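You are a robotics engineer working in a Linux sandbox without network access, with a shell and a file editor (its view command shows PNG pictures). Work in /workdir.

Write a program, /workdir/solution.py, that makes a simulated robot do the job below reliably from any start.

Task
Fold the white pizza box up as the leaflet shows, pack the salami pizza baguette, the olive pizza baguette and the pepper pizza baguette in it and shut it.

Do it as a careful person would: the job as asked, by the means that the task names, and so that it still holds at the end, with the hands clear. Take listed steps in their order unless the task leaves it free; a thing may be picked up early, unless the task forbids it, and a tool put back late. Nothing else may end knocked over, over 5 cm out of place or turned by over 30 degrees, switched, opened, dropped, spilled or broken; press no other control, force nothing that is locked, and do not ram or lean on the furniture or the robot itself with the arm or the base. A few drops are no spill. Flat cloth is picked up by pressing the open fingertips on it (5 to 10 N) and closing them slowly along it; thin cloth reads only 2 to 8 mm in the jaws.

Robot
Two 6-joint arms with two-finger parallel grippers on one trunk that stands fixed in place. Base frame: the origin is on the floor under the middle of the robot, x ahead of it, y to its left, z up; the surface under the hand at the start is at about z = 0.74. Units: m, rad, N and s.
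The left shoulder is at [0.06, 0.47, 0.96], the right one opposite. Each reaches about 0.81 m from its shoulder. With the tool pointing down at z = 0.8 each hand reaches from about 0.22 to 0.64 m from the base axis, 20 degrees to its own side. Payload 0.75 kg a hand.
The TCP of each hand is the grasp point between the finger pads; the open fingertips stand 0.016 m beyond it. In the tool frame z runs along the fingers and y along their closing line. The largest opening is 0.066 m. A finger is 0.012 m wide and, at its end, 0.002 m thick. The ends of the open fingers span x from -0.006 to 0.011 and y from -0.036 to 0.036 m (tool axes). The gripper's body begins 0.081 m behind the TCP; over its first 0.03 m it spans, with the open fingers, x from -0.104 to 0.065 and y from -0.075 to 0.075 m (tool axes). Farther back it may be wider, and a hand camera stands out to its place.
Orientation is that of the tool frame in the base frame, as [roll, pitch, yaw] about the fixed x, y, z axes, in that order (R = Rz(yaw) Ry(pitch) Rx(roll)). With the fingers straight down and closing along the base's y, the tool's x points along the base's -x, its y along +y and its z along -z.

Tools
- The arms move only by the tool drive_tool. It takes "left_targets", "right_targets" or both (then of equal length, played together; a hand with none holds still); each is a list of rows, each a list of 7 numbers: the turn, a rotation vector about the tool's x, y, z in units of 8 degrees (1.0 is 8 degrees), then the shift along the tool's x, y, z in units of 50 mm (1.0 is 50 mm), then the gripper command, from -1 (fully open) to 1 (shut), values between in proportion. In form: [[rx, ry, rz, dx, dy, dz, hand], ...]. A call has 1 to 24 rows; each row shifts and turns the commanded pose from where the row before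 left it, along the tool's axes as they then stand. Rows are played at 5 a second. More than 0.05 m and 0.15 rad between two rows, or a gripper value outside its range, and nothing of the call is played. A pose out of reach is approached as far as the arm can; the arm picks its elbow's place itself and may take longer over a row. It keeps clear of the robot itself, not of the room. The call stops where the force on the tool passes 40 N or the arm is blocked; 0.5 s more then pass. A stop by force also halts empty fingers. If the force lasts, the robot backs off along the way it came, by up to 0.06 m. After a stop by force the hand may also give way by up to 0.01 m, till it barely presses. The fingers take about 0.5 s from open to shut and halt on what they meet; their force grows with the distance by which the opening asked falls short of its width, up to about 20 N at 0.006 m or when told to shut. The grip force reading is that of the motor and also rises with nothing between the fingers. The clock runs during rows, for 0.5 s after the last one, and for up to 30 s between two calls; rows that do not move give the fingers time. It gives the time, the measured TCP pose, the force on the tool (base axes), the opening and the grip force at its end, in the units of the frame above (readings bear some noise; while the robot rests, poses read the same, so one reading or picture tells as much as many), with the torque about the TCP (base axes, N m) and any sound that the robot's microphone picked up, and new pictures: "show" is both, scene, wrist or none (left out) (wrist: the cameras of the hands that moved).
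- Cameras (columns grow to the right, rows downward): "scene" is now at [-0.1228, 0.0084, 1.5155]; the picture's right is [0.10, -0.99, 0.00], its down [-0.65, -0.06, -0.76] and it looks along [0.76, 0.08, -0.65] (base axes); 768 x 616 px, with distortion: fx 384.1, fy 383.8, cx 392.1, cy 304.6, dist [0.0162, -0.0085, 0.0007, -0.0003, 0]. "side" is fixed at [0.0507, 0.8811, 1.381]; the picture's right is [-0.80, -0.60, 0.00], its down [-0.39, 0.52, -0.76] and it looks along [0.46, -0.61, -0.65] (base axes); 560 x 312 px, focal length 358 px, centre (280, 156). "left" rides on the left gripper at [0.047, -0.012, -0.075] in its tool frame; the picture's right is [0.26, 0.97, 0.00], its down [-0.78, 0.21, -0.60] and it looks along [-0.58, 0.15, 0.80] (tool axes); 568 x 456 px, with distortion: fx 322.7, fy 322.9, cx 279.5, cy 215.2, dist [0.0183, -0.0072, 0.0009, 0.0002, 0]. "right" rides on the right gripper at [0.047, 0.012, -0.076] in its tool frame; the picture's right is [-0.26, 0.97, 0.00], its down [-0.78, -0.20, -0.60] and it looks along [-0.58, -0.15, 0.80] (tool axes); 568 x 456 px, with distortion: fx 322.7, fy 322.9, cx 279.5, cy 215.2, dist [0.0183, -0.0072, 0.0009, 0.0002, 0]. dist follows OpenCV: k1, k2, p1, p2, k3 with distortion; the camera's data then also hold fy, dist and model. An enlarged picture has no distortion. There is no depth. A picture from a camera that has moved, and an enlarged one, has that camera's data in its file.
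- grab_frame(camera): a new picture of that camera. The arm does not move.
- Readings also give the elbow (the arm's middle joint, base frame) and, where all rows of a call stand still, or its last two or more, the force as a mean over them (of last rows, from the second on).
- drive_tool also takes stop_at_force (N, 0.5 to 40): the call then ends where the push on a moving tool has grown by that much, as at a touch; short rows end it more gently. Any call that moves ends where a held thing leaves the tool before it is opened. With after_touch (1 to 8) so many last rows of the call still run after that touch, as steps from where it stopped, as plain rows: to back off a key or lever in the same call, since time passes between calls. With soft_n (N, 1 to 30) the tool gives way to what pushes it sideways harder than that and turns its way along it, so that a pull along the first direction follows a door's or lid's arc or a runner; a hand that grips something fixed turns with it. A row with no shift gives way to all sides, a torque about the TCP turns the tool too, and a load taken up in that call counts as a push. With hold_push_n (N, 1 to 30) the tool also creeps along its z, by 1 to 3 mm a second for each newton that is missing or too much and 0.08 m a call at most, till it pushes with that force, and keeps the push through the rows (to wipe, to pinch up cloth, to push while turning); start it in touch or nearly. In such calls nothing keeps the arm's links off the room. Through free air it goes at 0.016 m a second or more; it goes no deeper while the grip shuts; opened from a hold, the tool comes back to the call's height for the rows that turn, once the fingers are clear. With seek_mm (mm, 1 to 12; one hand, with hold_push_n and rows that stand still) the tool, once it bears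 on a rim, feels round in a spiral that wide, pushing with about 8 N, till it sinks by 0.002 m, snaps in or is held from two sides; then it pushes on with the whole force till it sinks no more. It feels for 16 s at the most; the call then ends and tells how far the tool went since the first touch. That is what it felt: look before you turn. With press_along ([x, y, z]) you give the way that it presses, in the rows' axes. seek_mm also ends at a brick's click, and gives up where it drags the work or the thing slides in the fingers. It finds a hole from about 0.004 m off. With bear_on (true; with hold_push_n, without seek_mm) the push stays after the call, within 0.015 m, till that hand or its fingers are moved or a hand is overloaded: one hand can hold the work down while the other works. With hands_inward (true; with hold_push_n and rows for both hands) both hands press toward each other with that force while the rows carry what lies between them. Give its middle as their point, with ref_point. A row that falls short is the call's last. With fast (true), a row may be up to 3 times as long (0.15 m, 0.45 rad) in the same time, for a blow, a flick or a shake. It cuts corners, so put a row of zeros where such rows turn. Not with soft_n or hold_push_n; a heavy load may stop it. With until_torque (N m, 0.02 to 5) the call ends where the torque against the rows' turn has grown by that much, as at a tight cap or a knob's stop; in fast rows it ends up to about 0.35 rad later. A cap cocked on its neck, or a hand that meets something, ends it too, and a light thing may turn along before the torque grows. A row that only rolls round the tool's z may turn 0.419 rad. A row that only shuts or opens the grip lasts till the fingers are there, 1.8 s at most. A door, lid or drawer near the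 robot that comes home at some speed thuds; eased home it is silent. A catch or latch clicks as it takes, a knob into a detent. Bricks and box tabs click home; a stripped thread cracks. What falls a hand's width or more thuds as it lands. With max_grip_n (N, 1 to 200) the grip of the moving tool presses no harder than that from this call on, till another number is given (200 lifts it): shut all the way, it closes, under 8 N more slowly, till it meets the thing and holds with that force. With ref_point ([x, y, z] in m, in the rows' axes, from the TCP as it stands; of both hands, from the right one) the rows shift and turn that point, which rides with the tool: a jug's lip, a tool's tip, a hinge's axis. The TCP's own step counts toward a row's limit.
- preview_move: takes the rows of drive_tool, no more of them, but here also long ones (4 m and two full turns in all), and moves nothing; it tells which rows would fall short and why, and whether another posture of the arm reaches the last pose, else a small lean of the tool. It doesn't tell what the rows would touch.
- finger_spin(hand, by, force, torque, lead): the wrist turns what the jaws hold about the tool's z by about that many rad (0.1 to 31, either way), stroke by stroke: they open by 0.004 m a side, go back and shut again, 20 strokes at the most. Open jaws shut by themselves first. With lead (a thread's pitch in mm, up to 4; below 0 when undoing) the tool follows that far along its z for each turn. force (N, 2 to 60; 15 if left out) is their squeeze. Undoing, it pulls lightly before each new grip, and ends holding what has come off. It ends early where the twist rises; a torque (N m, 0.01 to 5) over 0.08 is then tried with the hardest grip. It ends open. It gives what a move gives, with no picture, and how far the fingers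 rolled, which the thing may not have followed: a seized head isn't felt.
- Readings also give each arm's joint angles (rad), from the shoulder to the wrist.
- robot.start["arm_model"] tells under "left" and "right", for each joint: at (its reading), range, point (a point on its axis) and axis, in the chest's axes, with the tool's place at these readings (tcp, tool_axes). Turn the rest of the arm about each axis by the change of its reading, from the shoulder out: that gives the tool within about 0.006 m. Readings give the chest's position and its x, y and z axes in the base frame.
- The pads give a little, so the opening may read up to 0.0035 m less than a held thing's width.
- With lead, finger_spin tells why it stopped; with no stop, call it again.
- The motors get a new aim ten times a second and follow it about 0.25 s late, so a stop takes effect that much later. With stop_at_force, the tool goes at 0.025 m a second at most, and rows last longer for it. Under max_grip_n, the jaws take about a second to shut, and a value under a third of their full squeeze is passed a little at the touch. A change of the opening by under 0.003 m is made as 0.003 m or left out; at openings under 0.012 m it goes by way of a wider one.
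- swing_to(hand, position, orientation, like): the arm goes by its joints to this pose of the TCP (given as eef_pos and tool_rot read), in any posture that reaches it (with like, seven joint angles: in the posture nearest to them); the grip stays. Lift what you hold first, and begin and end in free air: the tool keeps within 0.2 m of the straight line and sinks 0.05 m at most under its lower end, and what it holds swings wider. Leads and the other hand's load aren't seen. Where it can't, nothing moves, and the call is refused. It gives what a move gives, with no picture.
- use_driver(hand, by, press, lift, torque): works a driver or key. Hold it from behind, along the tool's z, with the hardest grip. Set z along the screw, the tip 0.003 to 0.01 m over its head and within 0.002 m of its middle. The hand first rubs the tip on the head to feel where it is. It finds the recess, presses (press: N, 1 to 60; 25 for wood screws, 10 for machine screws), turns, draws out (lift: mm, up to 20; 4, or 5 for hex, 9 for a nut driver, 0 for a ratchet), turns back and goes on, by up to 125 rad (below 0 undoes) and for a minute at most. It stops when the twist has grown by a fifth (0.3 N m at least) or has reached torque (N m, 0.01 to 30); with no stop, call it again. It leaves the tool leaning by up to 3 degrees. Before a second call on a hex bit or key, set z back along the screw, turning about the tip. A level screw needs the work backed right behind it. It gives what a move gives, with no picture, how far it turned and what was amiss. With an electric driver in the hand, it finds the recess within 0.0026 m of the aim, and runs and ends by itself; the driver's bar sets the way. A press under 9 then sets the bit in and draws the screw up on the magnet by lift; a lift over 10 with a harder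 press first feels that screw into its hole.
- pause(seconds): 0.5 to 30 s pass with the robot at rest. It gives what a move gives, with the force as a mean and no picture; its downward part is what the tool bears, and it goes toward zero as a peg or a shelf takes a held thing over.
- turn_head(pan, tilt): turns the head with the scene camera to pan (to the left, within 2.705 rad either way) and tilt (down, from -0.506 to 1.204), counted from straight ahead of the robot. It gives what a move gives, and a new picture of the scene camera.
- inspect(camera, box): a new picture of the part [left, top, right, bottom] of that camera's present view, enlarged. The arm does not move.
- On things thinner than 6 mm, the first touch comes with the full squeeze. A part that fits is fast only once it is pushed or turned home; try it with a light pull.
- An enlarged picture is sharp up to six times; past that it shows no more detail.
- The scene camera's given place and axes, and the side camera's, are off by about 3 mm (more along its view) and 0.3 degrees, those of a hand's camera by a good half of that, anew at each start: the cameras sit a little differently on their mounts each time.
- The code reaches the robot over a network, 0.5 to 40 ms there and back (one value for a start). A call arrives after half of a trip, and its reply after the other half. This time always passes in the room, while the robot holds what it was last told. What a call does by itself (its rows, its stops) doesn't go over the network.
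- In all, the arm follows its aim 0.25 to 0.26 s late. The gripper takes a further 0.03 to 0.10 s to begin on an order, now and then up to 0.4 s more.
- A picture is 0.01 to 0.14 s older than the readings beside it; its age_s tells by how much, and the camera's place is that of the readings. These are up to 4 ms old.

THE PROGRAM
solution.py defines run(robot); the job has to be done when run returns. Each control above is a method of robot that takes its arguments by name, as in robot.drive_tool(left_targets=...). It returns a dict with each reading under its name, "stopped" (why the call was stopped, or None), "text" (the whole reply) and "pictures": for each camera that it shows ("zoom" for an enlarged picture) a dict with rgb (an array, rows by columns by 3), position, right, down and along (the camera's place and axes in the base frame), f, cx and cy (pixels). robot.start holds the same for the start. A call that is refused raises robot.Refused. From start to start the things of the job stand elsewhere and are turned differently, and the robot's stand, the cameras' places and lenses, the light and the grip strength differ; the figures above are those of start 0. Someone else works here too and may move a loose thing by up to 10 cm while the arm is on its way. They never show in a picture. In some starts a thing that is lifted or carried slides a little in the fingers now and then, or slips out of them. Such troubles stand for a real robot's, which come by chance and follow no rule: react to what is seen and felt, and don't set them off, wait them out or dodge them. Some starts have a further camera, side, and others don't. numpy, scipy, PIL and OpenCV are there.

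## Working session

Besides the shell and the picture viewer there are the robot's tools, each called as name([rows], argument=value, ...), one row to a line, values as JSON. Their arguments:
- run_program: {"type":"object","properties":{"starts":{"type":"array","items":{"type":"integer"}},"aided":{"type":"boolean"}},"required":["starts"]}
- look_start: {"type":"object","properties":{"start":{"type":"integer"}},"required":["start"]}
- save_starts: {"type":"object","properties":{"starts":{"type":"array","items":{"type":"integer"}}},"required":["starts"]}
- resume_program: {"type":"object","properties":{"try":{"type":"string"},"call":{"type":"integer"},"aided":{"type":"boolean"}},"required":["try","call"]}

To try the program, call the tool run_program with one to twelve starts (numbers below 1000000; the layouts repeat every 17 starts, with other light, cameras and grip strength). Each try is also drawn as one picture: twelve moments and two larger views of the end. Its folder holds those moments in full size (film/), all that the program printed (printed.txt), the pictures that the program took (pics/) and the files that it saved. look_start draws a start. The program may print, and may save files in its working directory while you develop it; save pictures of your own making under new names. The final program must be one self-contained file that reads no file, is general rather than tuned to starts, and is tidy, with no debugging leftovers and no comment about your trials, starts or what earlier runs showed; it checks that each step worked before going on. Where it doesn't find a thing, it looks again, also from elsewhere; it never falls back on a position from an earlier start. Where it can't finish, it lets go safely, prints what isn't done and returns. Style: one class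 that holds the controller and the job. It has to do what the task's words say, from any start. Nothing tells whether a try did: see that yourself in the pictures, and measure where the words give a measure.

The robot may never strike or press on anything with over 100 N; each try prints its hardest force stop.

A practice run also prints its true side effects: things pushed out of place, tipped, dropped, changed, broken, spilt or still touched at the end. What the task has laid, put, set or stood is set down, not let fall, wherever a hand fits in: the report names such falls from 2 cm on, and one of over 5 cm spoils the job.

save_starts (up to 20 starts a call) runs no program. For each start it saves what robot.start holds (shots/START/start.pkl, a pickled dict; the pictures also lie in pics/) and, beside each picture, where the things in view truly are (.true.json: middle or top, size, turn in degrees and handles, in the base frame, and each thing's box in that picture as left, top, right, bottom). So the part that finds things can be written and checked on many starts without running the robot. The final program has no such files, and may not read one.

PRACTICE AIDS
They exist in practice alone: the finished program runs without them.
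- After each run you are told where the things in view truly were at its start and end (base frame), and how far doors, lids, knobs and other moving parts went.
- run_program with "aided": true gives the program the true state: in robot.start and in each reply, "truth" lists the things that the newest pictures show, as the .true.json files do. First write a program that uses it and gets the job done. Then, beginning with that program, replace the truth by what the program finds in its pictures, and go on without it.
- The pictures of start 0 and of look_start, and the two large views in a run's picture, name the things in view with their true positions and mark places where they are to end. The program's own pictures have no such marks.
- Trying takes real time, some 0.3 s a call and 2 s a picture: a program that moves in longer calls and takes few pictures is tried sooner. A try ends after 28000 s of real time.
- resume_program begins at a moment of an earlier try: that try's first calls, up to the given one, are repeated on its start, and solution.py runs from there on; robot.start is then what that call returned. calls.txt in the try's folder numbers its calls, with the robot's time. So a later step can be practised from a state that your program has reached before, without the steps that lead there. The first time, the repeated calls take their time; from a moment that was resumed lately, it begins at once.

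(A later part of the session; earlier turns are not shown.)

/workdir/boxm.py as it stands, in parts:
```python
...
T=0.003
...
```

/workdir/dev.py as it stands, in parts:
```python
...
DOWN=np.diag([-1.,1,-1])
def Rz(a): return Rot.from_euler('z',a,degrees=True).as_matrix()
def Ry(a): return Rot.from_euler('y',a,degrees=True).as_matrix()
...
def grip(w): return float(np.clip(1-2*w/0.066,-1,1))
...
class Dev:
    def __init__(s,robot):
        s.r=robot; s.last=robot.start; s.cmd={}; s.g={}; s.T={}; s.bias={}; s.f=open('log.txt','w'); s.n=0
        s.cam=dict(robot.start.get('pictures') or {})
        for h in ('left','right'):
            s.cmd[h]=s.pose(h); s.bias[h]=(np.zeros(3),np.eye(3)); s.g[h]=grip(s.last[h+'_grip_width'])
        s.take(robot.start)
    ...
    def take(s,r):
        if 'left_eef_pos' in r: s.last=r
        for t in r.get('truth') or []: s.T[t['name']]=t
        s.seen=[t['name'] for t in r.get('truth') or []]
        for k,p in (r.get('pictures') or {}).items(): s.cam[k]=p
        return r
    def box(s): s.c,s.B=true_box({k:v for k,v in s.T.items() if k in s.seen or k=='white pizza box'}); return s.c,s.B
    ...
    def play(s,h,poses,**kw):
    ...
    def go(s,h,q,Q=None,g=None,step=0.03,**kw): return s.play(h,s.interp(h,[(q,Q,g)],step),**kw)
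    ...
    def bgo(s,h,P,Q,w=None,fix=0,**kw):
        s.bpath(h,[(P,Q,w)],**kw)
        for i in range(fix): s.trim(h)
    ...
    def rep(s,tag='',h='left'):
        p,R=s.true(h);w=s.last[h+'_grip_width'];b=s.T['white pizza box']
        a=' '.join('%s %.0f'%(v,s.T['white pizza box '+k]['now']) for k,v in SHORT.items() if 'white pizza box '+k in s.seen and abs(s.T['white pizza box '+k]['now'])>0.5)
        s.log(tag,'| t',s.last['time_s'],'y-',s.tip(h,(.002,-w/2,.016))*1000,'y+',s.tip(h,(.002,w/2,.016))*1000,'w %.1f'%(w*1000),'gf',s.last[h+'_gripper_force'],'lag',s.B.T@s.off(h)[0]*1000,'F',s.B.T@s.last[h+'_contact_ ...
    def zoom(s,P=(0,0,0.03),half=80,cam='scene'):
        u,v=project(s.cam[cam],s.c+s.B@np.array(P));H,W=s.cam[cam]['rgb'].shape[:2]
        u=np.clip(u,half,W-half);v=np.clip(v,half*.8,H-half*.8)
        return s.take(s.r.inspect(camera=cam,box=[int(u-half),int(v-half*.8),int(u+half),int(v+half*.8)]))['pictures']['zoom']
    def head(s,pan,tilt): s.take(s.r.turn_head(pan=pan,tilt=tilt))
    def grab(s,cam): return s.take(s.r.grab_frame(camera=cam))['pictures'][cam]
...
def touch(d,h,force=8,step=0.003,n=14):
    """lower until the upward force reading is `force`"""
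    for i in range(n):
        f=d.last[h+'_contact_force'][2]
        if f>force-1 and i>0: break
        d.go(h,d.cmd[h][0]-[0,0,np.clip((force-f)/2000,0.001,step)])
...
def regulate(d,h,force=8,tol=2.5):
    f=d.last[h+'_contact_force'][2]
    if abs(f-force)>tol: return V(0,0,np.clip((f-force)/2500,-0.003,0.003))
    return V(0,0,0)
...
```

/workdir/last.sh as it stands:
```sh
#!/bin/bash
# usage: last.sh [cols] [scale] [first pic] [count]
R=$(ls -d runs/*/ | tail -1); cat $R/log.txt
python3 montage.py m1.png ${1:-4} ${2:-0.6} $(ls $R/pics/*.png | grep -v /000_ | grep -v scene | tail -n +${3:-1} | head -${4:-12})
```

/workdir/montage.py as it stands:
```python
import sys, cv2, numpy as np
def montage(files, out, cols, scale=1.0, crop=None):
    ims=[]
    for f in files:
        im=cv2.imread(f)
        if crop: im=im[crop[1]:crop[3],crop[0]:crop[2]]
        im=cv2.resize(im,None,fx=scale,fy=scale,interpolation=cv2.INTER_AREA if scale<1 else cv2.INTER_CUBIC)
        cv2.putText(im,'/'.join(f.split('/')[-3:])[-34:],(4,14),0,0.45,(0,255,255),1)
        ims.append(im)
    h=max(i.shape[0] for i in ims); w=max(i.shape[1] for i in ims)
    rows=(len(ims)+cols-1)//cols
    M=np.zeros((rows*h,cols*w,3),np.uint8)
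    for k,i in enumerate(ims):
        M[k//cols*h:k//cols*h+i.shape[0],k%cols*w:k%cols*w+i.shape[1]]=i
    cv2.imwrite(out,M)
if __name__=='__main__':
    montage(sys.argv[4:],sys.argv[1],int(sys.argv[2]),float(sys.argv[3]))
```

run_program(starts=[2], aided=true)

```text
start 2: the program ran to its end; ended at 67 s after 83 calls; force stops 0; side effects: pizza carton is still touched; picture: runs/007_start2/film.png
truly, at the start (base frame, m): white pizza box middle [0.461, 0.281, 0.741], turned -3.0 degrees; salami pizza baguette middle [0.536, -0.107, 0.754], turned 87.0 degrees; white pizza box inside top [0.461, 0.283, 0.743], turned -3.0 degrees; olive pizza baguette middle [0.456, -0.097, 0.754], turned 85.0 degrees; pepper pizza baguette middle [0.377, -0.086, 0.754], turned 83.0 degrees; white pizza box left side middle [0.33, 0.287, 0.741], turned to 0.0 degrees (shut 90.0, open 0.0); white pizza box front wall middle [0.455, 0.15, 0.741], turned to -0.0 degrees (shut 90.0, open 0.0); white pizza box left front ear middle [0.324, 0.155, 0.741], turned to -0.0 degrees (shut 90.0, open 0.0); white pizza box wall top middle [0.454, 0.122, 0.741], turned to -0.0 degrees (shut 90.0, open 0.0); white pizza box left back ear middle [0.336, 0.418, 0.741], turned to 0.0 degrees (shut 90.0, open 0.0); white pizza box back wall middle [0.467, 0.412, 0.741], turned to 0.0 degrees (shut 90.0, open 0.0); baking tray middle [0.456, -0.097, 0.746], turned 85.0 degrees; white pizza box inner wall middle [0.453, 0.095, 0.741], turned to 0.0 degrees (shut 90.0, open 0.0); white pizza box right side middle [0.592, 0.275, 0.741], turned to 0.0 degrees (shut 90.0, open 0.0); white pizza box right front ear middle [0.586, 0.143, 0.741], turned to -0.0 degrees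 (shut 90.0, open 0.0); white pizza box right back ear middle [0.598, 0.406, 0.741], turned to 0.0 degrees (shut 90.0, open 0.0)
truly, at the end (base frame, m): white pizza box middle [0.457, 0.283, 0.772], turned -3.0 degrees; salami pizza baguette middle [0.536, -0.107, 0.754], turned 87.0 degrees; white pizza box inside top [0.457, 0.285, 0.774], turned -3.0 degrees; olive pizza baguette middle [0.456, -0.097, 0.754], turned 85.0 degrees; pepper pizza baguette middle [0.377, -0.086, 0.754], turned 83.0 degrees; white pizza box left side middle [0.327, 0.289, 0.755], turned to 0.1 degrees (shut 90.0, open 0.0); white pizza box front wall middle [0.45, 0.152, 0.776], turned to 0.0 degrees (shut 90.0, open 0.0); white pizza box back wall middle [0.463, 0.414, 0.768], turned to -0.7 degrees (shut 90.0, open 0.0); white pizza box left front ear middle [0.32, 0.157, 0.759], turned to 0.0 degrees (shut 90.0, open 0.0); white pizza box left back ear middle [0.334, 0.42, 0.752], turned to 0.7 degrees (shut 90.0, open 0.0); white pizza box wall top middle [0.448, 0.124, 0.777], turned to -0.0 degrees (shut 90.0, open 0.0); white pizza box right side middle [0.587, 0.277, 0.79], turned to 0.0 degrees (shut 90.0, open 0.0); white pizza box inner wall middle [0.447, 0.097, 0.777], turned to -0.0 degrees (shut 90.0, open 0.0); white pizza box right front ear middle [0.58, 0.145, 0.793], turned to 0.0 degrees (shut 90.0, open 0.0); white pizza box right back ear middle [0.593, 0.407, 0.786], turned to 0.6 degrees (shut 90.0, open 0.0); white pizza box lid middle [0.47, 0.54, 0.763], turned to -0.1 degrees (shut 90.0, open 0.0)
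truly, parts that move: white pizza box left side turns from 90 (shut) to 0 (open) degrees: 0 at the start, 0 to 0.1 on the way, 0.1 at the end; white pizza box front wall turns from 90 (shut) to 0 (open) degrees: -0 at the start, -0 to -0 on the way, 0 at the end; white pizza box left front ear turns from 90 (shut) to 0 (open) degrees: -0 at the start, -0 to -0 on the way, 0 at the end; white pizza box wall top turns from 90 (shut) to 0 (open) degrees: -0 at the start, -0 to -0 on the way, -0 at the end; white pizza box left back ear turns from 90 (shut) to 0 (open) degrees: 0 at the start, 0 to 0.7 on the way, 0.7 at the end; white pizza box back wall turns from 90 (shut) to 0 (open) degrees: 0 at the start, -0.7 to 0 on the way, -0.7 at the end; white pizza box inner wall turns from 90 (shut) to 0 (open) degrees: 0 at the start, 0 to 0 on the way, -0 at the end; white pizza box right side turns from 90 (shut) to 0 (open) degrees: 0 at the start, 0 to 0 on the way, 0 at the end
```

```bash
cd /workdir; ./last.sh 3 0.8
```

```text
press 8 3 | t 12.8 y- [-95.4  -2.4   4.9] y+ [-45.9  -2.2   3.1] w 49.6 gf 0.1 lag [-4.   2.2 -8.2] F [ 0.8 -0.1  8.8] | box [ 0.  -0.2  1. ] -3.0 0 
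   up | t 13.7 y- [-103.7    0.3   39.9] y+ [-53.8   0.5  36.6] w 50.0 gf 0.1 lag [ 3.6 -0.3  7.6] F [ 0.  -0.6 -4.8] | box [ 0.  -0.2  1. ] -3.0 0 
press 8 25 | t 19.3 y- [-94.3  -0.6  25.4] y+ [-49.7  -0.6   4.6] w 49.1 gf 0.1 lag [-0.6  0.6 -6.9] F [-6.8  3.3  9. ] | box [ 0.4 -0.4  1. ] -3.0 0 
   up | t 20.2 y- [-99.3   0.3  59.1] y+ [-54.5   0.3  37. ] w 50.0 gf 0.0 lag [ 3.9 -0.3 10.2] F [ 1.6 -1.7 -4.5] | box [ 0.4 -0.4  2. ] -3.0 0 
press 8 45 | t 25.6 y- [-85.   -1.6  40.8] y+ [-50.3  -1.7   6.1] w 49.1 gf 0.1 lag [-0.1  1.7 -6.9] F [-11.    3.9   8.7] | box [ 0.4 -0.4  1. ] -3.0 0 
   up | t 26.6 y- [-86.2  -0.6  72.8] y+ [-51.4  -0.7  36.9] w 50.0 gf 0.0 lag [ 1.   0.7 11.9] F [ 8.8 -2.8 -6. ] | box [-0.6 -0.4  1. ] -3.0 0 
press 8 52 | t 31.1 y- [-80.2  -0.8  45.5] y+ [-49.7  -0.8   6.4] w 49.6 gf 0.1 lag [-0.5  0.8 -5.7] F [-11.    3.7   8.2] | box [-0.4 -0.4  1. ] -3.0 0 
   up | t 32.0 y- [-81.9  -0.5  78.4] y+ [-51.8  -0.4  38.5] w 50.0 gf 0.1 lag [ 1.3  0.5 12. ] F [12.5 -4.3 -5.7] | box [-0.4 -0.4  2. ] -3.0 0 
press 14 25 | t 37.8 y- [-90.7  -2.4  24.2] y+ [-46.3  -2.3   4.4] w 48.6 gf 0.0 lag [ -3.9   2.3 -10.8] F [-0.8  1.2 13.1] | box [-0.2 -0.4  1. ] -3.0 0 
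   up | t 38.7 y- [-97.7  -0.4  55.6] y+ [-52.8  -0.3  33.6] w 50.0 gf 0.1 lag [2.3 0.3 9.1] F [ 1.6 -1.4 -5.3] | box [-1.2  0.5  2. ] -3.0 0 
press 14 45 | t 44.1 y- [-83.2  -1.5  39.3] y+ [-49.3  -1.4   5.7] w 47.7 gf 0.0 lag [ -1.4   1.4 -10.3] F [-14.8   5.   13.5] | box [-0.2  0.2  1. ] -3.0 0 
   up | t 45.0 y- [-86.3  -0.6  69.2] y+ [-51.3  -0.5  33.4] w 50.0 gf 0.2 lag [ 1.   0.6 11.1] F [11.5 -3.2 -4.4] | box [-0.2  0.2  1. ] -3.0 0 
press 14 52 | t 50.2 y- [-79.2  -2.   43.9] y+ [-49.7  -1.9   6.4] w 47.7 gf 0.0 lag [ -0.9   1.9 -10.4] F [-14.7   6.2  13.4] | box [-0.   0.2  1. ] -3.0 0 
   up | t 51.1 y- [-82.5  -0.9  72.8] y+ [-52.3  -0.7  32.9] w 50.0 gf 0.0 lag [ 1.8  0.9 12.1] F [10.9 -4.  -5.8] | box [-0.   0.2  1. ] -3.0 0 
press 22 25 | t 58.2 y- [-89.9  -0.3  23.9] y+ [-46.6  -0.3   4.3] w 47.5 gf 0.1 lag [ -4.2   0.2 -15.6] F [-4.8  3.4 21.2] | box [ 0.2 -0.2  1. ] -3.0 0 
   up | t 59.1 y- [-97.4   0.6  49.7] y+ [-52.6   0.7  27.6] w 50.0 gf 0.0 lag [ 2.  -0.6 10.1] F [ 2.3 -1.  -4.5] | box [-0.8 -0.2  1. ] -3.0 0 
press 22 45 | t 65.9 y- [-82.4  -1.2  38.2] y+ [-49.8  -1.1   5.6] w 46.1 gf 0.1 lag [ -1.6   1.1 -15. ] F [-16.3   6.7  21.9] | box [ 1.  -0.4  1. ] -3.0 0 
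   up | t 66.9 y- [-86.9   0.1  65. ] y+ [-52.1   0.2  29. ] w 50.1 gf 0.2 lag [ 1.6 -0.1 10.1] F [11.3 -3.8 -5.6] | box [-1.   0.5 32. ] -3.0 7 LB 1 RB 1 BW -1
```

```bash
cd /workdir
cat > solution.py <<'E'
import sys; sys.path.insert(0,'/workdir')
from dev import *
Q0=Rz(-90)@DOWN
def about(d,h,pt,dR,dz=0,w=None,**kw):
    p,R=d.cmd[h];X=p+R@np.array(pt);R2=d.B@dR@d.B.T@R
    keys=[]
    n=max(1,int(np.ceil(Rot.from_matrix(dR).magnitude()/0.05)))
    for k in range(1,n+1):
        Rk=d.B@Rot.from_rotvec(Rot.from_matrix(dR).as_rotvec()*k/n).as_matrix()@d.B.T@R
        keys.append((X+np.array(dz)*k/n-Rk@np.array(pt),Rk,d.g[h] if w is None else grip(w)))
    d.play(h,keys,**kw)
def run(robot):
    d=Dev(robot);h='left';d.box()
    d.head(0.45,0.9)
    d.go('right',[0.3,-0.35,1.05],DOWN)
    for sg in (-1,1):
        d.box()
        d.bgo(h,(sg*0.128,0,0.07),Q0,0.066)
        ptB=lambda w:(0.002,sg*w/2,0.016); ptA=lambda w:(0.002,-sg*(w/2+0.002),0.016)
        Q=Ry(sg*5)@Q0; w=0.064
        d.bgo(h,(sg*0.163,0,0.010),Q,w,pt=ptB(w),fix=1);d.rep('above')
        d.touch(h,7);d.rep('down')
        d.go(h,d.cmd[h][0],g=1,max_grip_n=5);d.rep('shut')
        phi=-5
        for dp in [3,3,6,8,8,8,8,8]:
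            phi+=dp
            about(d,h,ptA(d.last[h+'_grip_width']),Ry(-sg*dp),d.regulate(h));d.rep('roll %d'%phi)
        d.grab('left');d.zoom((sg*.1,0,0.03))
        d.go(h,d.cmd[h][0]+[0,0,0.012],g=grip(0.066));d.rep('open')
        d.bgo(h,(sg*0.125,0,0.07),Q0,0.066);d.rep('away')
        d.take(robot.pause(seconds=5));d.rep('wait')
        d.box()
        Q=Ry(sg*10)@Q0; w=0.06
        d.bgo(h,(sg*0.100,0,0.012),Q,w,pt=ptA(w),fix=1);d.rep('above')
        d.touch(h,7);d.rep('down')
        for w2 in [0.05,0.04,0.03,0.02,0.01,0.0]:
            p,R=d.cmd[h]
            d.go(h,p+R@(np.array(ptA(w))-ptA(w2))+d.regulate(h),g=grip(w2),max_grip_n=8);d.rep('close %.2f'%w2);w=w2
        d.grab('left');d.zoom((sg*.1,0,0.03))
        phi=-10
        for dp in [10,10,10,10]:
            phi+=dp
            about(d,h,ptA(d.last[h+'_grip_width']),Ry(-sg*dp),d.regulate(h));d.rep('roll %d'%phi)
        d.go(h,d.cmd[h][0]+[0,0,0.012],g=grip(0.05));d.rep('open')
        d.bgo(h,(sg*0.08,0,0.08),Ry(-sg*20)@Q0,0.05);d.rep('away')
        d.take(robot.pause(seconds=5));d.rep('wait')
        d.zoom((0,0,0),100);d.rep()
E
```

```text
(no output)
```

run_program(starts=[2], aided=true)

```text
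start 2: the program ran to its end; ended at 129 s after 110 calls; force stops 1, the hardest at 40 N; side effects: none; picture: runs/008_start2/film.png
truly, at the start (base frame, m): white pizza box middle [0.461, 0.281, 0.741], turned -3.0 degrees; salami pizza baguette middle [0.536, -0.107, 0.754], turned 87.0 degrees; white pizza box inside top [0.461, 0.283, 0.743], turned -3.0 degrees; olive pizza baguette middle [0.456, -0.097, 0.754], turned 85.0 degrees; pepper pizza baguette middle [0.377, -0.086, 0.754], turned 83.0 degrees; white pizza box left side middle [0.33, 0.287, 0.741], turned to 0.0 degrees (shut 90.0, open 0.0); white pizza box front wall middle [0.455, 0.15, 0.741], turned to -0.0 degrees (shut 90.0, open 0.0); white pizza box left front ear middle [0.324, 0.155, 0.741], turned to -0.0 degrees (shut 90.0, open 0.0); white pizza box wall top middle [0.454, 0.122, 0.741], turned to -0.0 degrees (shut 90.0, open 0.0); white pizza box left back ear middle [0.336, 0.418, 0.741], turned to 0.0 degrees (shut 90.0, open 0.0); white pizza box back wall middle [0.467, 0.412, 0.741], turned to 0.0 degrees (shut 90.0, open 0.0); baking tray middle [0.456, -0.097, 0.746], turned 85.0 degrees; white pizza box inner wall middle [0.453, 0.095, 0.741], turned to 0.0 degrees (shut 90.0, open 0.0); white pizza box right side middle [0.592, 0.275, 0.741], turned to 0.0 degrees (shut 90.0, open 0.0); white pizza box right front ear middle [0.586, 0.143, 0.741], turned to -0.0 degrees (shut 90.0, open 0.0); white pizza box right back ear middle [0.598, 0.406, 0.741], turned to 0.0 degrees (shut 90.0, open 0.0)
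truly, at the end (base frame, m): white pizza box middle [0.436, 0.288, 0.741], turned -6.0 degrees; salami pizza baguette middle [0.536, -0.107, 0.754], turned 87.0 degrees; white pizza box inside top [0.436, 0.289, 0.743], turned -6.0 degrees; olive pizza baguette middle [0.456, -0.097, 0.754], turned 85.0 degrees; pepper pizza baguette middle [0.377, -0.086, 0.754], turned 83.0 degrees; white pizza box left side middle [0.305, 0.302, 0.742], turned to 0.0 degrees (shut 90.0, open 0.0); white pizza box front wall middle [0.421, 0.157, 0.742], turned to 0.1 degrees (shut 90.0, open 0.0); white pizza box back wall middle [0.45, 0.418, 0.742], turned to 0.0 degrees (shut 90.0, open 0.0); white pizza box right side middle [0.566, 0.273, 0.742], turned to 0.2 degrees (shut 90.0, open 0.0); white pizza box wall top middle [0.418, 0.129, 0.742], turned to -0.0 degrees (shut 90.0, open 0.0); white pizza box left front ear middle [0.291, 0.17, 0.742], turned to 0.7 degrees (shut 90.0, open 0.0); white pizza box left back ear middle [0.32, 0.432, 0.742], turned to 1.0 degrees (shut 90.0, open 0.0); white pizza box inner wall middle [0.415, 0.102, 0.742], turned to -0.0 degrees (shut 90.0, open 0.0); white pizza box right front ear middle [0.552, 0.142, 0.742], turned to 0.1 degrees (shut 90.0, open 0.0); white pizza box right back ear middle [0.58, 0.403, 0.742], turned to 0.3 degrees (shut 90.0, open 0.0); blue t-shirt middle [0.49, -0.395, 0.779], its own corners (two of the hem, then the upper outer ends) [[0.409, -0.39, 0.746], [0.485, -0.372, 0.745], [0.506, -0.493, 0.745], [0.429, -0.322, 0.747]], the middle of its top edge [0.582, -0.448, 0.746], 17% lying open
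truly, parts that move: white pizza box left side turns from 90 (shut) to 0 (open) degrees: 0 at the start, -0.1 to 2.8 on the way, 0 at the end; white pizza box front wall turns from 90 (shut) to 0 (open) degrees: -0 at the start, -0 to 0.3 on the way, 0.1 at the end; white pizza box left front ear turns from 90 (shut) to 0 (open) degrees: -0 at the start, -0 to 0.8 on the way, 0.7 at the end; white pizza box wall top turns from 90 (shut) to 0 (open) degrees: -0 at the start, -0.1 to -0 on the way, -0 at the end; white pizza box left back ear turns from 90 (shut) to 0 (open) degrees: 0 at the start, 0 to 1.3 on the way, 1 at the end; white pizza box back wall turns from 90 (shut) to 0 (open) degrees: 0 at the start, 0 to 0.1 on the way, 0 at the end; white pizza box inner wall turns from 90 (shut) to 0 (open) degrees: 0 at the start, 0 to 0 on the way, -0 at the end; white pizza box right side turns from 90 (shut) to 0 (open) degrees: 0 at the start, 0 to 0.2 on the way, 0.2 at the end
```

```bash
cd /workdir; ./last.sh 4 0.6
```

```text
above | t 8.9 y- [-162.5   -0.6    8.7] y+ [-96.9  -0.5  15. ] w 65.9 gf 0.1 lag [-6.8  2.9 -6. ] F [ 2.9 -1.3  4.4] | box [ 0.  -0.2  1. ] -3.0 0 
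down | t 15.3 y- [-165.7    0.5   -3.1] y+ [-100.2    0.5    2.8] w 65.8 gf 0.0 lag [-3.6  2.  -6.4] F [-1.5  1.2  7.5] | box [ 0.  -0.2  1. ] -3.0 0 
shut | t 20.9 y- [-165.1    0.5   -3.1] y+ [-100.6    0.5    2.7] w 64.8 gf 5.0 lag [-3.7  2.  -6.3] F [-4.5  1.3 12.2] | box [ 0.  -0.2  1. ] -3.0 0 
roll -2 | t 22.3 y- [-162.5    0.7    0.7] y+ [-106.6    0.3    2.9] w 55.9 gf 0.0 lag [-2.1  1.9 -4.9] F [-4.2  2.6  5.2] | box [-4.9 -1.4  1. ] -3.0 0 
roll 1 | t 23.2 y- [-160.9    0.6    3. ] y+ [-108.7    0.3    2.8] w 52.2 gf 4.2 lag [-1.7  2.  -5.6] F [-8.3  4.   7.7] | box [-5.9 -1.5  1. ] -3.0 0 LS 3
roll 7 | t 24.9 y- [-154.     0.7    8. ] y+ [-112.3    0.4    3.4] w 41.9 gf 0.1 lag [-3.1  1.9 -5.5] F [-3.3  1.9  4.1] | box [-8.9 -2.6  1. ] -4.0 0 
roll 15 | t 26.2 y- [-143.7    0.4    9.4] y+ [-122.6    0.2    4. ] w 21.8 gf 0.0 lag [-2.5  2.1 -4.9] F [-6.1  2.1  3.6] | box [-15.9  -2.9   1. ] -5.0 0 
roll 23 | t 27.6 y- [-133.9    1.4    4.7] y+ [-133.9    1.4    4.7] w 0.0 gf 16.1 lag [-1.3  1.1 -2.9] F [-7.9  2.8  2.9] | box [-20.8  -4.2   1. ] -5.0 0 
roll 31 | t 28.7 y- [-133.8    0.7    5. ] y+ [-133.8    0.7    5. ] w 0.0 gf 16.2 lag [-1.2  1.9 -5.2] F [-8.1  3.6  6.7] | box [-20.8  -4.2   1. ] -5.0 0 
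roll 39 | t 29.9 y- [-133.7    0.9    5.2] y+ [-133.7    0.9    5.2] w 0.0 gf 16.7 lag [-1.2  1.7 -5.1] F [-9.   3.2  7.3] | box [-20.8  -4.2   1. ] -5.0 0 
roll 47 | t 31.0 y- [-133.3    0.7    5.7] y+ [-133.3    0.7    5.7] w 0.0 gf 16.4 lag [-1.4  1.9 -5.5] F [-8.   3.5  7.8] | box [-20.8  -4.2   1. ] -5.0 0 
open | t 32.3 y- [-156.1   -2.7   50. ] y+ [-115.8   -2.2    5.1] w 60.3 gf 0.1 lag [  0.9   4.9 -15. ] F [-8.   1.  26.9] | box [-2.7 -6.3  1. ] -4.0 0 
away | t 34.2 y- [-158.4    0.4   67.1] y+ [-92.5   0.3  65.7] w 65.9 gf 0.0 lag [ 0.2 -0.3  3.6] F [ 8.2 -4.2 -3.1] | box [ 4.2 -4.   1. ] -4.0 0 
wait | t 39.7 y- [-159.     1.1   66.9] y+ [-93.1   1.   65.7] w 65.9 gf 0.0 lag [ 0.8 -1.   3.7] F [ 6.  -2.2 -3. ] | box [ 4.2 -4.   1. ] -4.0 0 
above | t 41.6 y- [-160.5   -0.5    0.6] y+ [-101.4   -0.6   11.1] w 60.1 gf 0.0 lag [-6.5  1.2 -6.1] F [ 2.1 -1.9  3.9] | box [-0.   0.4  1. ] -4.0 0 
down | t 42.4 y- [-160.5   -0.5    0.4] y+ [-101.6   -0.7   10.9] w 59.8 gf 0.0 lag [-6.4  1.2 -7.4] F [ 2.3 -0.3 10.4] | box [-0.   0.4  1. ] -4.0 0 
close 0.05 | t 43.6 y- [-160.6   -0.5    0.3] y+ [-108.9   -0.8    8.9] w 52.4 gf 4.3 lag [ 2.1  1.3 -5.6] F [-13.6   2.2  13.4] | box [-0.   0.4  1. ] -4.0 0 
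close 0.04 | t 44.5 y- [-148.8    1.4    1.9] y+ [-107.     0.9    8.9] w 42.4 gf 0.9 lag [ 0.2 -0.5 -3.5] F [-6.1  3.4  2. ] | box [7.  0.9 2. ] -4.0 0 
close 0.03 | t 45.4 y- [-138.1    1.7    1.5] y+ [-108.8    1.4    6.4] w 29.7 gf 0.4 lag [ 0.7 -1.  -3.6] F [-6.   3.5  3.1] | box [16.9  1.6  2. ] -3.0 0 
close 0.02 | t 46.2 y- [-127.6   -0.2    1.2] y+ [-108.2   -0.5    4.5] w 19.7 gf 0.0 lag [ 0.   0.9 -3.6] F [-7.4  3.3  1.7] | box [27.9  2.4  2. ] -1.0 0 
close 0.01 | t 47.0 y- [-118.7   -0.8    0.6] y+ [-106.9   -0.9    2.6] w 11.9 gf 2.1 lag [-0.1  1.3 -4.1] F [-7.2  3.4  3.5] | box [36.8  4.1  2. ] -1.0 0 
close 0.00 | t 47.7 y- [-109.1   -1.7    2.1] y+ [-106.3   -1.7    2.6] w 2.8 gf 11.2 lag [-0.2  2.  -5.8] F [-9.9  3.5 12. ] | box [45.   1.7  1. ] -1.0 0 LF 1 LB 1
roll 0 | t 49.0 y- [-107.2   -1.4    3.1] y+ [-107.2   -1.4    3.1] w 0.0 gf 0.8 lag [-0.7  1.8 -4.4] F [-7.2  3.2  4.1] | box [48.   1.9  2. ] -1.0 0 LF 1 LB 1
roll 10 | t 50.4 y- [-107.4   -2.1    3.5] y+ [-107.4   -2.1    3.5] w 0.0 gf 1.0 lag [-0.4  2.4 -6.1] F [-9.6  2.2  7.9] | box [48.   1.9  2. ] -1.0 0 LF 1 LB 1
roll 20 | t 51.7 y- [-107.3   -2.1    4.2] y+ [-107.3   -2.1    4.2] w 0.0 gf 0.6 lag [-0.4  2.5 -6.4] F [-9.2  3.2  7.2] | box [48.   1.9  2. ] -1.0 0 LF 1 LB 1
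roll 30 | t 53.0 y- [-106.9   -2.1    4.7] y+ [-106.9   -2.1    4.7] w 0.0 gf 0.8 lag [-0.7  2.5 -6.7] F [-10.1   2.6   7.4] | box [48.   1.9  2. ] -1.0 0 LF 1 LB 1
STOP stopped in row 1 (left hand): the force on the tool passed its limit at 40 N (the readings are from after the stop); the commanded pose is now the measured one
   text: ['stopped in row 1 (left hand): the force on the tool passed its limit at 40 N (the readings are from after the stop); the commanded pose is now the measured one']
open | t 53.8 y- [-127.7   -4.1   26.6] y+ [-92.7  -4.6   5.4] w 40.9 gf 0.1 lag [0. 0. 0.] F [-3.   1.1  4.3] | box [63.2 -1.   2. ] -1.0 0 LF 1 LB 1
away | t 54.9 y- [-107.4    1.9   76.1] y+ [-60.6   2.1  57.6] w 50.3 gf 0.0 lag [ 3.6 -1.8 13.3] F [ 6.9 -2.6 -4.5] | box [68.2 -0.6  2. ] -1.0 0 LF 1 LB 1
wait | t 60.5 y- [-107.5    2.2   77. ] y+ [-60.6   2.4  58.8] w 50.3 gf 0.0 lag [ 3.7 -2.1 12.2] F [ 5.2 -1.6 -3.1] | box [68.2 -0.6  2. ] -1.0 0 LF 1 LB 1
 | t 60.5 y- [-107.5    2.2   77. ] y+ [-60.6   2.4  58.8] w 50.3 gf 0.0 lag [ 3.7 -2.1 12.2] F [ 5.2 -1.6 -3.1] | box [68.2 -0.6  2. ] -1.0 0 LF 1 LB 1
!! IK left [634.1 268.1 826.9] None
!! IK left [661.1 266.8 826. ] None
   text: ['left hand out of reach, approached as far as the arm can: row 9 (row 9: joint 2 at its end (1 is at the shoulder); short by 0.017 m and 0.017 rad)']
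!! IK left [663.4 266.8 797.4] None
!! IK left [665.7 266.7 768.7] None
   text: ['left hand out of reach, approached as far as the arm can: row 1 (row 1: joint 2 at its end (1 is at the shoulder); short by 0.02 m and 0.035 rad)']
!! IK left [683.1 266.4 753.7] None
!! IK left [700.6 266.2 738.6] None
!! IK left [718.  265.9 723.6] None
   text: ['left hand out of reach, approached as far as the arm can: row 1 (row 1: joint 2 at its end (1 is at the shoulder); short by 0.022 m and 0.017 rad)']
above | t 64.4 y- [48.6 -0.3 59.8] y+ [111.5  -0.7  55.7] w 63.1 gf 0.0 lag [103.8   0.7 -90.1] F [-14.2   4.1   0. ] | box [-0.2 -0.2  2. ] -1.0 0 LF 1 LB 1
!! IK left [718.  265.9 720.6] None
!! IK left [718.  265.9 718.1] None
!! IK left [718.  265.9 715.3] None
!! IK left [718.  265.9 713. ] None
!! IK left [718.  265.9 710.6] None
!! IK left [718.  265.9 708.2] None
!! IK left [718.  265.9 706. ] None
!! IK left [718.  265.9 704.1] None
!! IK left [718.  265.9 702. ] None
!! IK left [718.  265.9 699.8] None
!! IK left [718.  265.9 697.7] None
!! IK left [718.  265.9 695.4] None
!! IK left [718.  265.9 693.2] None
!! IK left [718.  265.9 690.8] None
down | t 74.7 y- [50.3  2.3 30.5] y+ [113.3   2.   26.6] w 63.1 gf 0.1 lag [102.1  -2.  -93.7] F [-6.1  1.6  2.3] | box [-0.2 -0.2  2. ] -1.0 0 LF 1 LB 1
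!! IK left [718.  265.9 690.8] None
shut | t 79.2 y- [80.3  2.8 23.8] y+ [80.3  2.8 23.8] w 0.0 gf 3.1 lag [103.5  -2.6 -89. ] F [-1.9 -0.   0.6] | box [-0.2 -0.2  2. ] -1.0 0 LF 1 LB 1
!! IK left [717.6 265.9 689.4] None
!! IK left [717.2 265.9 688. ] None
roll -2 | t 80.1 y- [77.9  5.8  3.2] y+ [77.9  5.8  3.2] w 0.0 gf 2.3 lag [105.4  -5.4 -71.2] F [21.9 -7.1 -3.2] | box [ 0.8 -0.2  2. ] -1.0 0 LF 1 LB 1
!! IK left [716.8 265.9 686.5] None
!! IK left [716.4 266.  685.1] None
roll 1 | t 81.1 y- [78.3  5.6  3. ] y+ [78.3  5.6  3. ] w 0.0 gf 3.1 lag [105.1  -5.3 -73.9] F [19.8 -6.6 -2.8] | box [ 0.8 -0.2  2. ] -1.0 0 LF 1 LB 1
!! IK left [715.8 266.  684.2] None
!! IK left [715.2 266.  683.2] None
!! IK left [714.7 266.  682.2] None
roll 7 | t 82.5 y- [79.2  4.8  2.8] y+ [79.2  4.8  2.8] w 0.0 gf 3.2 lag [104.2  -4.5 -76.5] F [15.3 -5.4 -0.7] | box [ 1.8 -1.2  1. ] -1.0 0 LF 1 LB 1
!! IK left [713.9 266.  681.2] None
!! IK left [713.2 266.  680.2] None
!! IK left [712.4 266.  679.1] None
roll 15 | t 83.6 y- [81.2  4.6  2.8] y+ [81.2  4.6  2.8] w 0.0 gf 3.2 lag [102.2  -4.4 -79.1] F [12.  -4.2  0. ] | box [ 2.8 -1.1  1. ] -1.0 0 LF 1 LB 1
!! IK left [711.7 266.  678. ] None
!! IK left [710.9 266.1 676.9] None
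!! IK left [710.2 266.1 675.7] None
roll 23 | t 84.8 y- [82.1  4.6  2.6] y+ [82.1  4.6  2.6] w 0.0 gf 2.6 lag [101.3  -4.4 -81.6] F [ 9.3 -4.   1.5] | box [ 3.8 -1.1  1. ] -1.0 0 LF 1 LB 1
!! IK left [709.5 266.1 674.6] None
!! IK left [708.8 266.1 673.5] [ 19.9  83.6  22.5 -11.1  48.5 -65.4]
!! IK left [708.1 266.1 672.4] [ 20.2  79.5  32.2 -14.2  40.7 -62.1]
roll 31 | t 85.9 y- [83.8  4.7  2.6] y+ [83.8  4.7  2.6] w 0.0 gf 2.4 lag [ 99.6  -4.5 -83.8] F [ 7.4 -3.3  2. ] | box [ 4.8 -2.1  1. ] -1.0 0 LF 1 LB 1
!! IK left [707.4 266.1 671.3] [ 20.4  77.1  38.4 -17.9  34.8 -58.3]
!! IK left [706.7 266.1 670.1] [ 20.7  75.5  43.1 -22.7  29.7 -53.4]
!! IK left [706.1 266.1 669. ] [ 21.   74.4  47.  -29.   25.2 -47.1]
roll 39 | t 87.0 y- [86.   4.9  3.5] y+ [86.   4.9  3.5] w 0.0 gf 2.5 lag [ 97.2  -4.7 -86.8] F [ 4.4 -2.1  1.5] | box [ 5.8 -2.1  1. ] -1.0 0 LF 1 LB 1
!! IK left [705.4 266.2 667.7] [ 21.3  73.7  50.2 -37.4  21.4 -38.6]
!! IK left [704.8 266.2 666.4] [ 21.6  73.3  52.9 -48.5  18.4 -27.4]
!! IK left [704.2 266.2 665.1] [ 21.8  73.1  55.2 -62.6  16.5 -13.3]
roll 47 | t 88.1 y- [86.9  2.   8.9] y+ [86.9  2.   8.9] w 0.0 gf 2.8 lag [ 96.2  -2.  -94.4] F [2.7 0.2 2. ] | box [ 5.8 -2.1  1. ] -1.0 0 LF 1 LB 1
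!! IK left [704.2 266.2 677.1] [ 21.8  71.1  56.8 -61.5  16.6 -14.5]
open | t 88.9 y- [73.3  1.   5.7] y+ [113.8   0.9  55. ] w 63.8 gf 0.2 lag [  89.9   -0.9 -103.4] F [ 8.1 -3.3  5.8] | box [-3.2 -1.3  1. ] -1.0 0 LF 1 LB 1
!! IK left [671.3 266.7 783.5] [ 19.7  70.2  25.1  -4.3  72.3 -70.5]
!! IK left [664.7 266.8 804.7] None
!! IK left [658.1 266.9 826. ] None
away | t 91.0 y- [-14.4   2.9 156.1] y+ [ 51.4   1.7 159.7] w 65.9 gf 0.1 lag [107.4  -2.2 -87.9] F [-14.1   3.8  -1.2] | box [-29.4   8.3   1. ] -3.0 0 LF 1 LB 1
wait | t 96.5 y- [-14.1   2.8 157. ] y+ [ 51.7   1.6 160.3] w 65.9 gf 0.1 lag [107.   -2.1 -88.6] F [-9.2  3.5 -0.2] | box [-29.4   8.3   1. ] -3.0 0 LF 1 LB 1
!! IK left [651.4 268.  804.7] None
!! IK left [644.7 269.1 783.5] None
!! IK left [638.  270.2 762.2] None
!! IK left [658.9 269.4 744.7] None
!! IK left [679.8 268.6 727.2] None
!! IK left [700.7 267.8 709.7] None
!! IK left [721.6 267.  692.2] None
!! IK left [742.5 266.2 674.7] None
   text: ['left hand out of reach, approached as far as the arm can: row 4 (row 4: joint 2 at its end (1 is at the shoulder); short by 0.03 m and 0.017 rad)']
above | t 99.0 y- [60.7 -2.4 48.3] y+ [120.5  -2.8  38.9] w 60.5 gf 0.1 lag [ 145.8    4.5 -124.7] F [-6.2  1.5  0. ] | box [-0.   0.2  1. ] -3.0 0 LF 1 LB 1
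!! IK left [742.5 266.2 671.7] None
!! IK left [742.5 266.2 669.2] None
!! IK left [742.5 266.2 666.4] None
!! IK left [742.5 266.2 664.3] None
!! IK left [742.5 266.2 662.3] None
!! IK left [742.5 266.2 659.9] None
!! IK left [742.5 266.2 657.5] None
!! IK left [742.5 266.2 654.6] None
!! IK left [742.5 266.2 651.9] None
!! IK left [742.5 266.2 649.6] None
!! IK left [742.5 266.2 647.3] None
!! IK left [742.5 266.2 645.1] None
!! IK left [742.5 266.2 642.8] None
   text: ['left hand out of reach, approached as far as the arm can: row 1 (row 1: joint 2 at its end (1 is at the shoulder); short by 0.004 m and 0.0 rad)']
!! IK left [742.5 266.2 640.5] None
down | t 109.3 y- [61.2 -0.7 19.6] y+ [121.   -1.1  10.4] w 60.5 gf 0.0 lag [ 145.4    2.7 -130.3] F [ 4.6 -1.5  1.9] | box [-0.   0.2  1. ] -3.0 0 LF 1 LB 1
!! IK left [737.7 266.4 639.2] None
close 0.05 | t 110.7 y- [62.4  0.6 10.9] y+ [111.2   0.4   3.4] w 49.4 gf 0.6 lag [ 144.8    1.2 -123.8] F [ 6.3 -1.3  2.4] | box [-4.1  1.   1. ] -3.0 0 LF 1 LB 1
!! IK left [732.8 266.6 638.1] None
close 0.04 | t 111.4 y- [62.6  1.7  9.4] y+ [103.6   1.5   3.3] w 41.4 gf 1.0 lag [ 143.7    0.1 -124.1] F [17.1 -3.8  2.9] | box [-9.1  1.7  1. ] -4.0 0 LF 1 LB 1
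!! IK left [727.9 266.8 637.2] None
close 0.03 | t 112.1 y- [61.   2.6  8.3] y+ [94.4  2.5  3.2] w 33.7 gf 0.6 lag [ 144.2   -1.  -124.4] F [20.7 -5.1  3.8] | box [-17.2   3.2   1. ] -4.0 0 LF 1
!! IK left [723.1 267.  636.6] None
close 0.02 | t 112.8 y- [62.4  2.9  6.7] y+ [84.5  2.8  3.3] w 22.4 gf 1.1 lag [ 143.6   -1.3 -124.2] F [19.8 -5.3  3.5] | box [-25.3   4.8   1. ] -4.0 0 LF 1
!! IK left [718.2 267.2 635.9] None
close 0.01 | t 113.7 y- [62.6  2.8  5.3] y+ [74.7  2.7  3.5] w 12.2 gf 0.5 lag [ 143.5   -1.3 -124.3] F [20.3 -4.3  5.1] | box [-33.4   5.3   1. ] -5.0 0 LF 1
!! IK left [713.3 267.4 635.9] None
close 0.00 | t 114.4 y- [63.8  1.9  3.2] y+ [63.8  1.9  3.2] w 0.0 gf 17.9 lag [ 143.5   -0.5 -123.1] F [18.7 -3.7  2.6] | box [-40.4   5.9   1. ] -6.0 0 LF 1
!! IK left [712.7 267.4 635.6] None
!! IK left [712.  267.5 635.2] None
!! IK left [711.3 267.5 634.9] None
!! IK left [710.6 267.5 634.5] None
roll 0 | t 115.9 y- [63.7  1.5  3.1] y+ [63.7  1.5  3.1] w 0.0 gf 18.1 lag [ 143.6   -0.3 -124.6] F [14.1 -3.   4.2] | box [-40.4   5.9   1. ] -6.0 0 LF 1
!! IK left [709.9 267.6 634.2] None
!! IK left [709.2 267.6 633.9] None
!! IK left [708.5 267.6 633.6] None
!! IK left [707.8 267.7 633.2] None
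roll 10 | t 117.2 y- [63.8  1.7  2.8] y+ [63.8  1.7  2.8] w 0.0 gf 18.3 lag [ 143.5   -0.5 -125.3] F [ 8.9 -2.1  4.7] | box [-40.4   5.9   1. ] -6.0 0 LF 1
!! IK left [707.1 267.7 632.9] None
!! IK left [706.4 267.8 632.5] None
!! IK left [705.7 267.8 632.1] None
!! IK left [705.  267.8 631.6] None
roll 20 | t 118.5 y- [64.1  2.4  2.6] y+ [64.1  2.4  2.6] w 0.0 gf 18.1 lag [ 143.1   -1.2 -125.9] F [ 7.9 -2.7  5.9] | box [-40.4   5.9   1. ] -6.0 0 LF 1 LB 1
!! IK left [704.3 267.9 631.5] None
!! IK left [703.6 267.9 631.3] None
!! IK left [703.  268.  631.1] None
!! IK left [702.3 268.  630.9] [ 19.4  89.3  19.3  -9.3  45.6 -68.1]
roll 30 | t 119.8 y- [65.1  2.8  2.9] y+ [65.1  2.8  2.9] w 0.0 gf 18.3 lag [ 141.9   -1.7 -125.7] F [ 7.4 -2.1  3.4] | box [-40.3   4.9   1. ] -6.0 0 LF 1 LB 1
!! IK left [702.3 268.  642.9] [ 19.4  85.3  25.   -9.6  43.8 -67.7]
open | t 121.1 y- [46.9 -0.   3.5] y+ [87.7 -0.6 29.2] w 48.2 gf 0.1 lag [ 139.9    1.3 -127. ] F [11.1 -2.2  1.4] | box [-59.3   3.9   1. ] -6.0 0 LF 1
!! IK left [686.8 268.7 666.9] [ 19.8  74.8  42.  -10.8  38.4 -65.9]
away | t 123.2 y- [-99.2   1.1 179.1] y+ [-54.   -0.2 199.4] w 49.6 gf 0.0 lag [ 157.8   -0.4 -108.8] F [ 7.7 -3.7 -1.3] | box [-68.4   4.4   1. ] -6.0 0 LF 1 LB 1
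wait | t 128.7 y- [-101.6    1.6  179.1] y+ [-56.3   0.3 199.3] w 49.6 gf 0.1 lag [ 160.    -0.9 -108.8] F [ 6.1 -3.4 -2. ] | box [-68.4   4.4   1. ] -6.0 0 LF 1 LB 1
 | t 128.7 y- [-101.6    1.6  179.1] y+ [-56.3   0.3 199.3] w 49.6 gf 0.1 lag [ 160.    -0.9 -108.8] F [ 6.1 -3.4 -2. ] | box [-68.4   4.4   1. ] -6.0 0 LF 1 LB 1
```

```bash
cd /workdir; cat > id2.py <<'E'
import pickle,sys,kin,numpy as np
np.set_printoptions(precision=2,suppress=True,linewidth=170)
log=pickle.load(open(sys.argv[1],'rb'));h='left'
prev=None
for k,(tag,(p,R),r) in enumerate(log[:26]):
    q=np.delete(r[h+'_joint angles'],2);qc=kin.ik(h,p,R);J=kin.jac(h,q);F=np.array(r[h+'_contact_force']);T=np.array(r[h+'_torque'])
    if prev is not None and k%2==0:
        from scipy.spatial.transform import Rotation as Rot
        pb=p+(prev[0]-p)*0.08;Rb=R@Rot.from_rotvec(Rot.from_matrix(R.T@prev[1]).as_rotvec()*0.08).as_matrix()
        dq=qc-kin.ik(h,pb,Rb)
        print('dq',np.degrees(dq).round(0),'err',np.degrees(q-qc),'JvF',(J[:3].T@F)[:3],'JwT',(J[3:].T@T)[3:],'q',np.degrees(q[1:3]).round(0))
    prev=(p,R)
E
python3 id2.py runs/005_start2/id.pkl
```

```text
dq [-1.  3. -4.  0. -1. -8.] err [ 0.07 -0.57  0.72  0.39  0.17  0.19] JvF [-0.67  0.28  3.05] JwT [-0.06  0.26 -0.04] q [29. 90.]
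dq [ 1. -2.  2.  2.  3. -3.] err [-0.44  0.97 -0.5  -0.04 -0.35 -0.19] JvF [-0.22  0.13 -2.36] JwT [-0.08 -0.29 -0.  ] q [ -2. 121.]
dq [  1.   7. -11.   0.   8.   8.] err [-0.1  -0.63  0.93 -0.23 -0.41 -0.25] JvF [-1.59  0.93  3.5 ] JwT [-0.07 -0.23 -0.02] q [39. 65.]
dq [-4. -3.  3.  2. -1. -3.] err [ 0.09  0.95 -0.75  0.02  0.1  -0.12] JvF [ 0.44 -0.26 -2.83] JwT [-0.06  0.25 -0.04] q [ -5. 123.]
dq [ -0.   7. -12.   1.   7.  -8.] err [ 0.09 -0.6   0.76 -0.18 -0.38  0.31] JvF [1.15 1.89 3.97] JwT [-0.07 -0.22  0.02] q [46. 58.]
dq [-1.  0.  1.  0.  2.  8.] err [ 0.14  1.09 -0.55  0.14 -0.45 -0.76] JvF [ 0.75 -0.15 -2.35] JwT [-0.03 -0.29 -0.05] q [33. 88.]
dq [-2.  0. -1.  1.  1. -8.] err [ 0.09  1.3   0.82  0.53 -0.74  0.25] JvF [0.3  2.25 2.11] JwT [-0.04 -0.28  0.01] q [26. 86.]
dq [ 2.  1.  1.  4. -5.  1.] err [-0.23 -0.57 -0.48 -0.05  0.63 -0.8 ] JvF [ 0.13 -2.03 -1.95] JwT [-0.11  0.23 -0.09] q [ 27. 102.]
dq [ 1.  2. -1. -1.  5.  3.] err [-0.24 -0.89  0.64  0.03 -0.9  -0.34] JvF [-1.03  0.67  3.04] JwT [ 0.08 -0.23  0.02] q [ 27. 103.]
dq [ -1.   0.  -0.  -1.   1. -10.] err [ 0.08 -0.3   0.13  0.55 -0.42  0.16] JvF [-0.74  0.46  2.44] JwT [ 0.09 -0.26  0.08] q [ 26. 101.]
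dq [ 1.  4. -7. -3.  2. 10.] err [-0.33 -0.9   1.14  0.83 -0.72 -0.58] JvF [-2.53  0.9   3.29] JwT [ 0.1  -0.26  0.03] q [44. 60.]
dq [-3. -0.  2.  2.  2. -4.] err [ 0.04  1.47 -0.21  0.59 -1.02 -0.36] JvF [-0.19  0.04 -2.82] JwT [-0.05 -0.32  0.01] q [ 21. 107.]
```

```bash
cd /workdir; cat > id3.py <<'E'
import pickle,sys,kin,numpy as np
from scipy.optimize import least_squares
np.set_printoptions(precision=2,suppress=True,linewidth=170)
log=pickle.load(open(sys.argv[1],'rb'));h='left'
D=[]
for k,(tag,(p,R),r) in enumerate(log):
    q=np.delete(r[h+'_joint angles'],2);qc=kin.ik(h,p,R);J=kin.jac(h,q);F=np.array(r[h+'_contact_force']);T=np.array(r[h+'_torque'])
    D.append((q,q-qc,J,F,T,tag))
def m_pinv(J,t,x): return np.linalg.pinv(J[:3].T)@t
def m_three(J,t,x): return np.linalg.solve(J[:3,:3].T,t[:3])
def m_full(J,t,x): return np.linalg.solve(J.T,t)[:3]
def m_damp(J,t,x):
    return np.linalg.solve(J@J.T+np.diag([x[0]**2]*3+[x[1]**2]*3),J@t)[:3]
for m in (m_pinv,m_three,m_full,m_damp):
  for sel in ('free','all'):
    DD=[d for d in D if sel=='all' or d[5]=='free']
    f=lambda x:np.concatenate([m(J,x[:6]*(e-x[6:12]/57),x[12:])-F for q,e,J,F,T,_ in DD])
    s=least_squares(f,np.r_[100,265,227,30,37,10,np.zeros(6),.01,.01]);print(m.__name__,sel,s.x,np.std(s.fun))
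E
python3 id3.py runs/005_start2/id.pkl
```

```text
m_pinv free [  40.58   73.58  283.39    0.18  116.89   10.      1.09   -2.06    0.6  -562.41   -2.8     0.      0.01    0.01] 3.4077458670555276
m_pinv all [  132.62   126.14   311.35     0.04   124.18    10.       0.39    -0.66     0.53 -3119.92    -2.29     0.       0.01     0.01] 3.8951522119552218
m_three free [  83.46   46.47  135.17  965.85   83.22 -259.85   -0.02   -0.43   -0.36    0.      0.      0.      0.01    0.01] 3.919085547044798
m_three all [  116.94    86.22   146.25 -1857.78    59.08    11.7      0.       0.33    -0.14     0.       0.       0.       0.01     0.01] 4.507491994961419
m_full free [    45.17     95.45     63.37     -0.       -0.       -0.       -0.77      0.54      0.21 -14122.22 -12903.76  -8420.79      0.01      0.01] 3.1473181990636054
m_full all [ 97.16  86.81 103.96  50.91   3.26  12.55  -0.24   0.47  -0.     0.55  -2.01   1.02   0.01   0.01] 4.000471550789308
m_damp free [ 37.56  85.01 124.9   19.67   6.99 -16.22   1.33  -2.07   1.6   -6.   -52.25   5.82   0.    52.2 ] 3.866274934826885
m_damp all [ 150.39  251.16  569.09   42.93  232.4    -0.09    0.75   -1.31    0.35   -1.98   -3.23 3128.59    0.26    1.6 ] 3.437250248785778
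```

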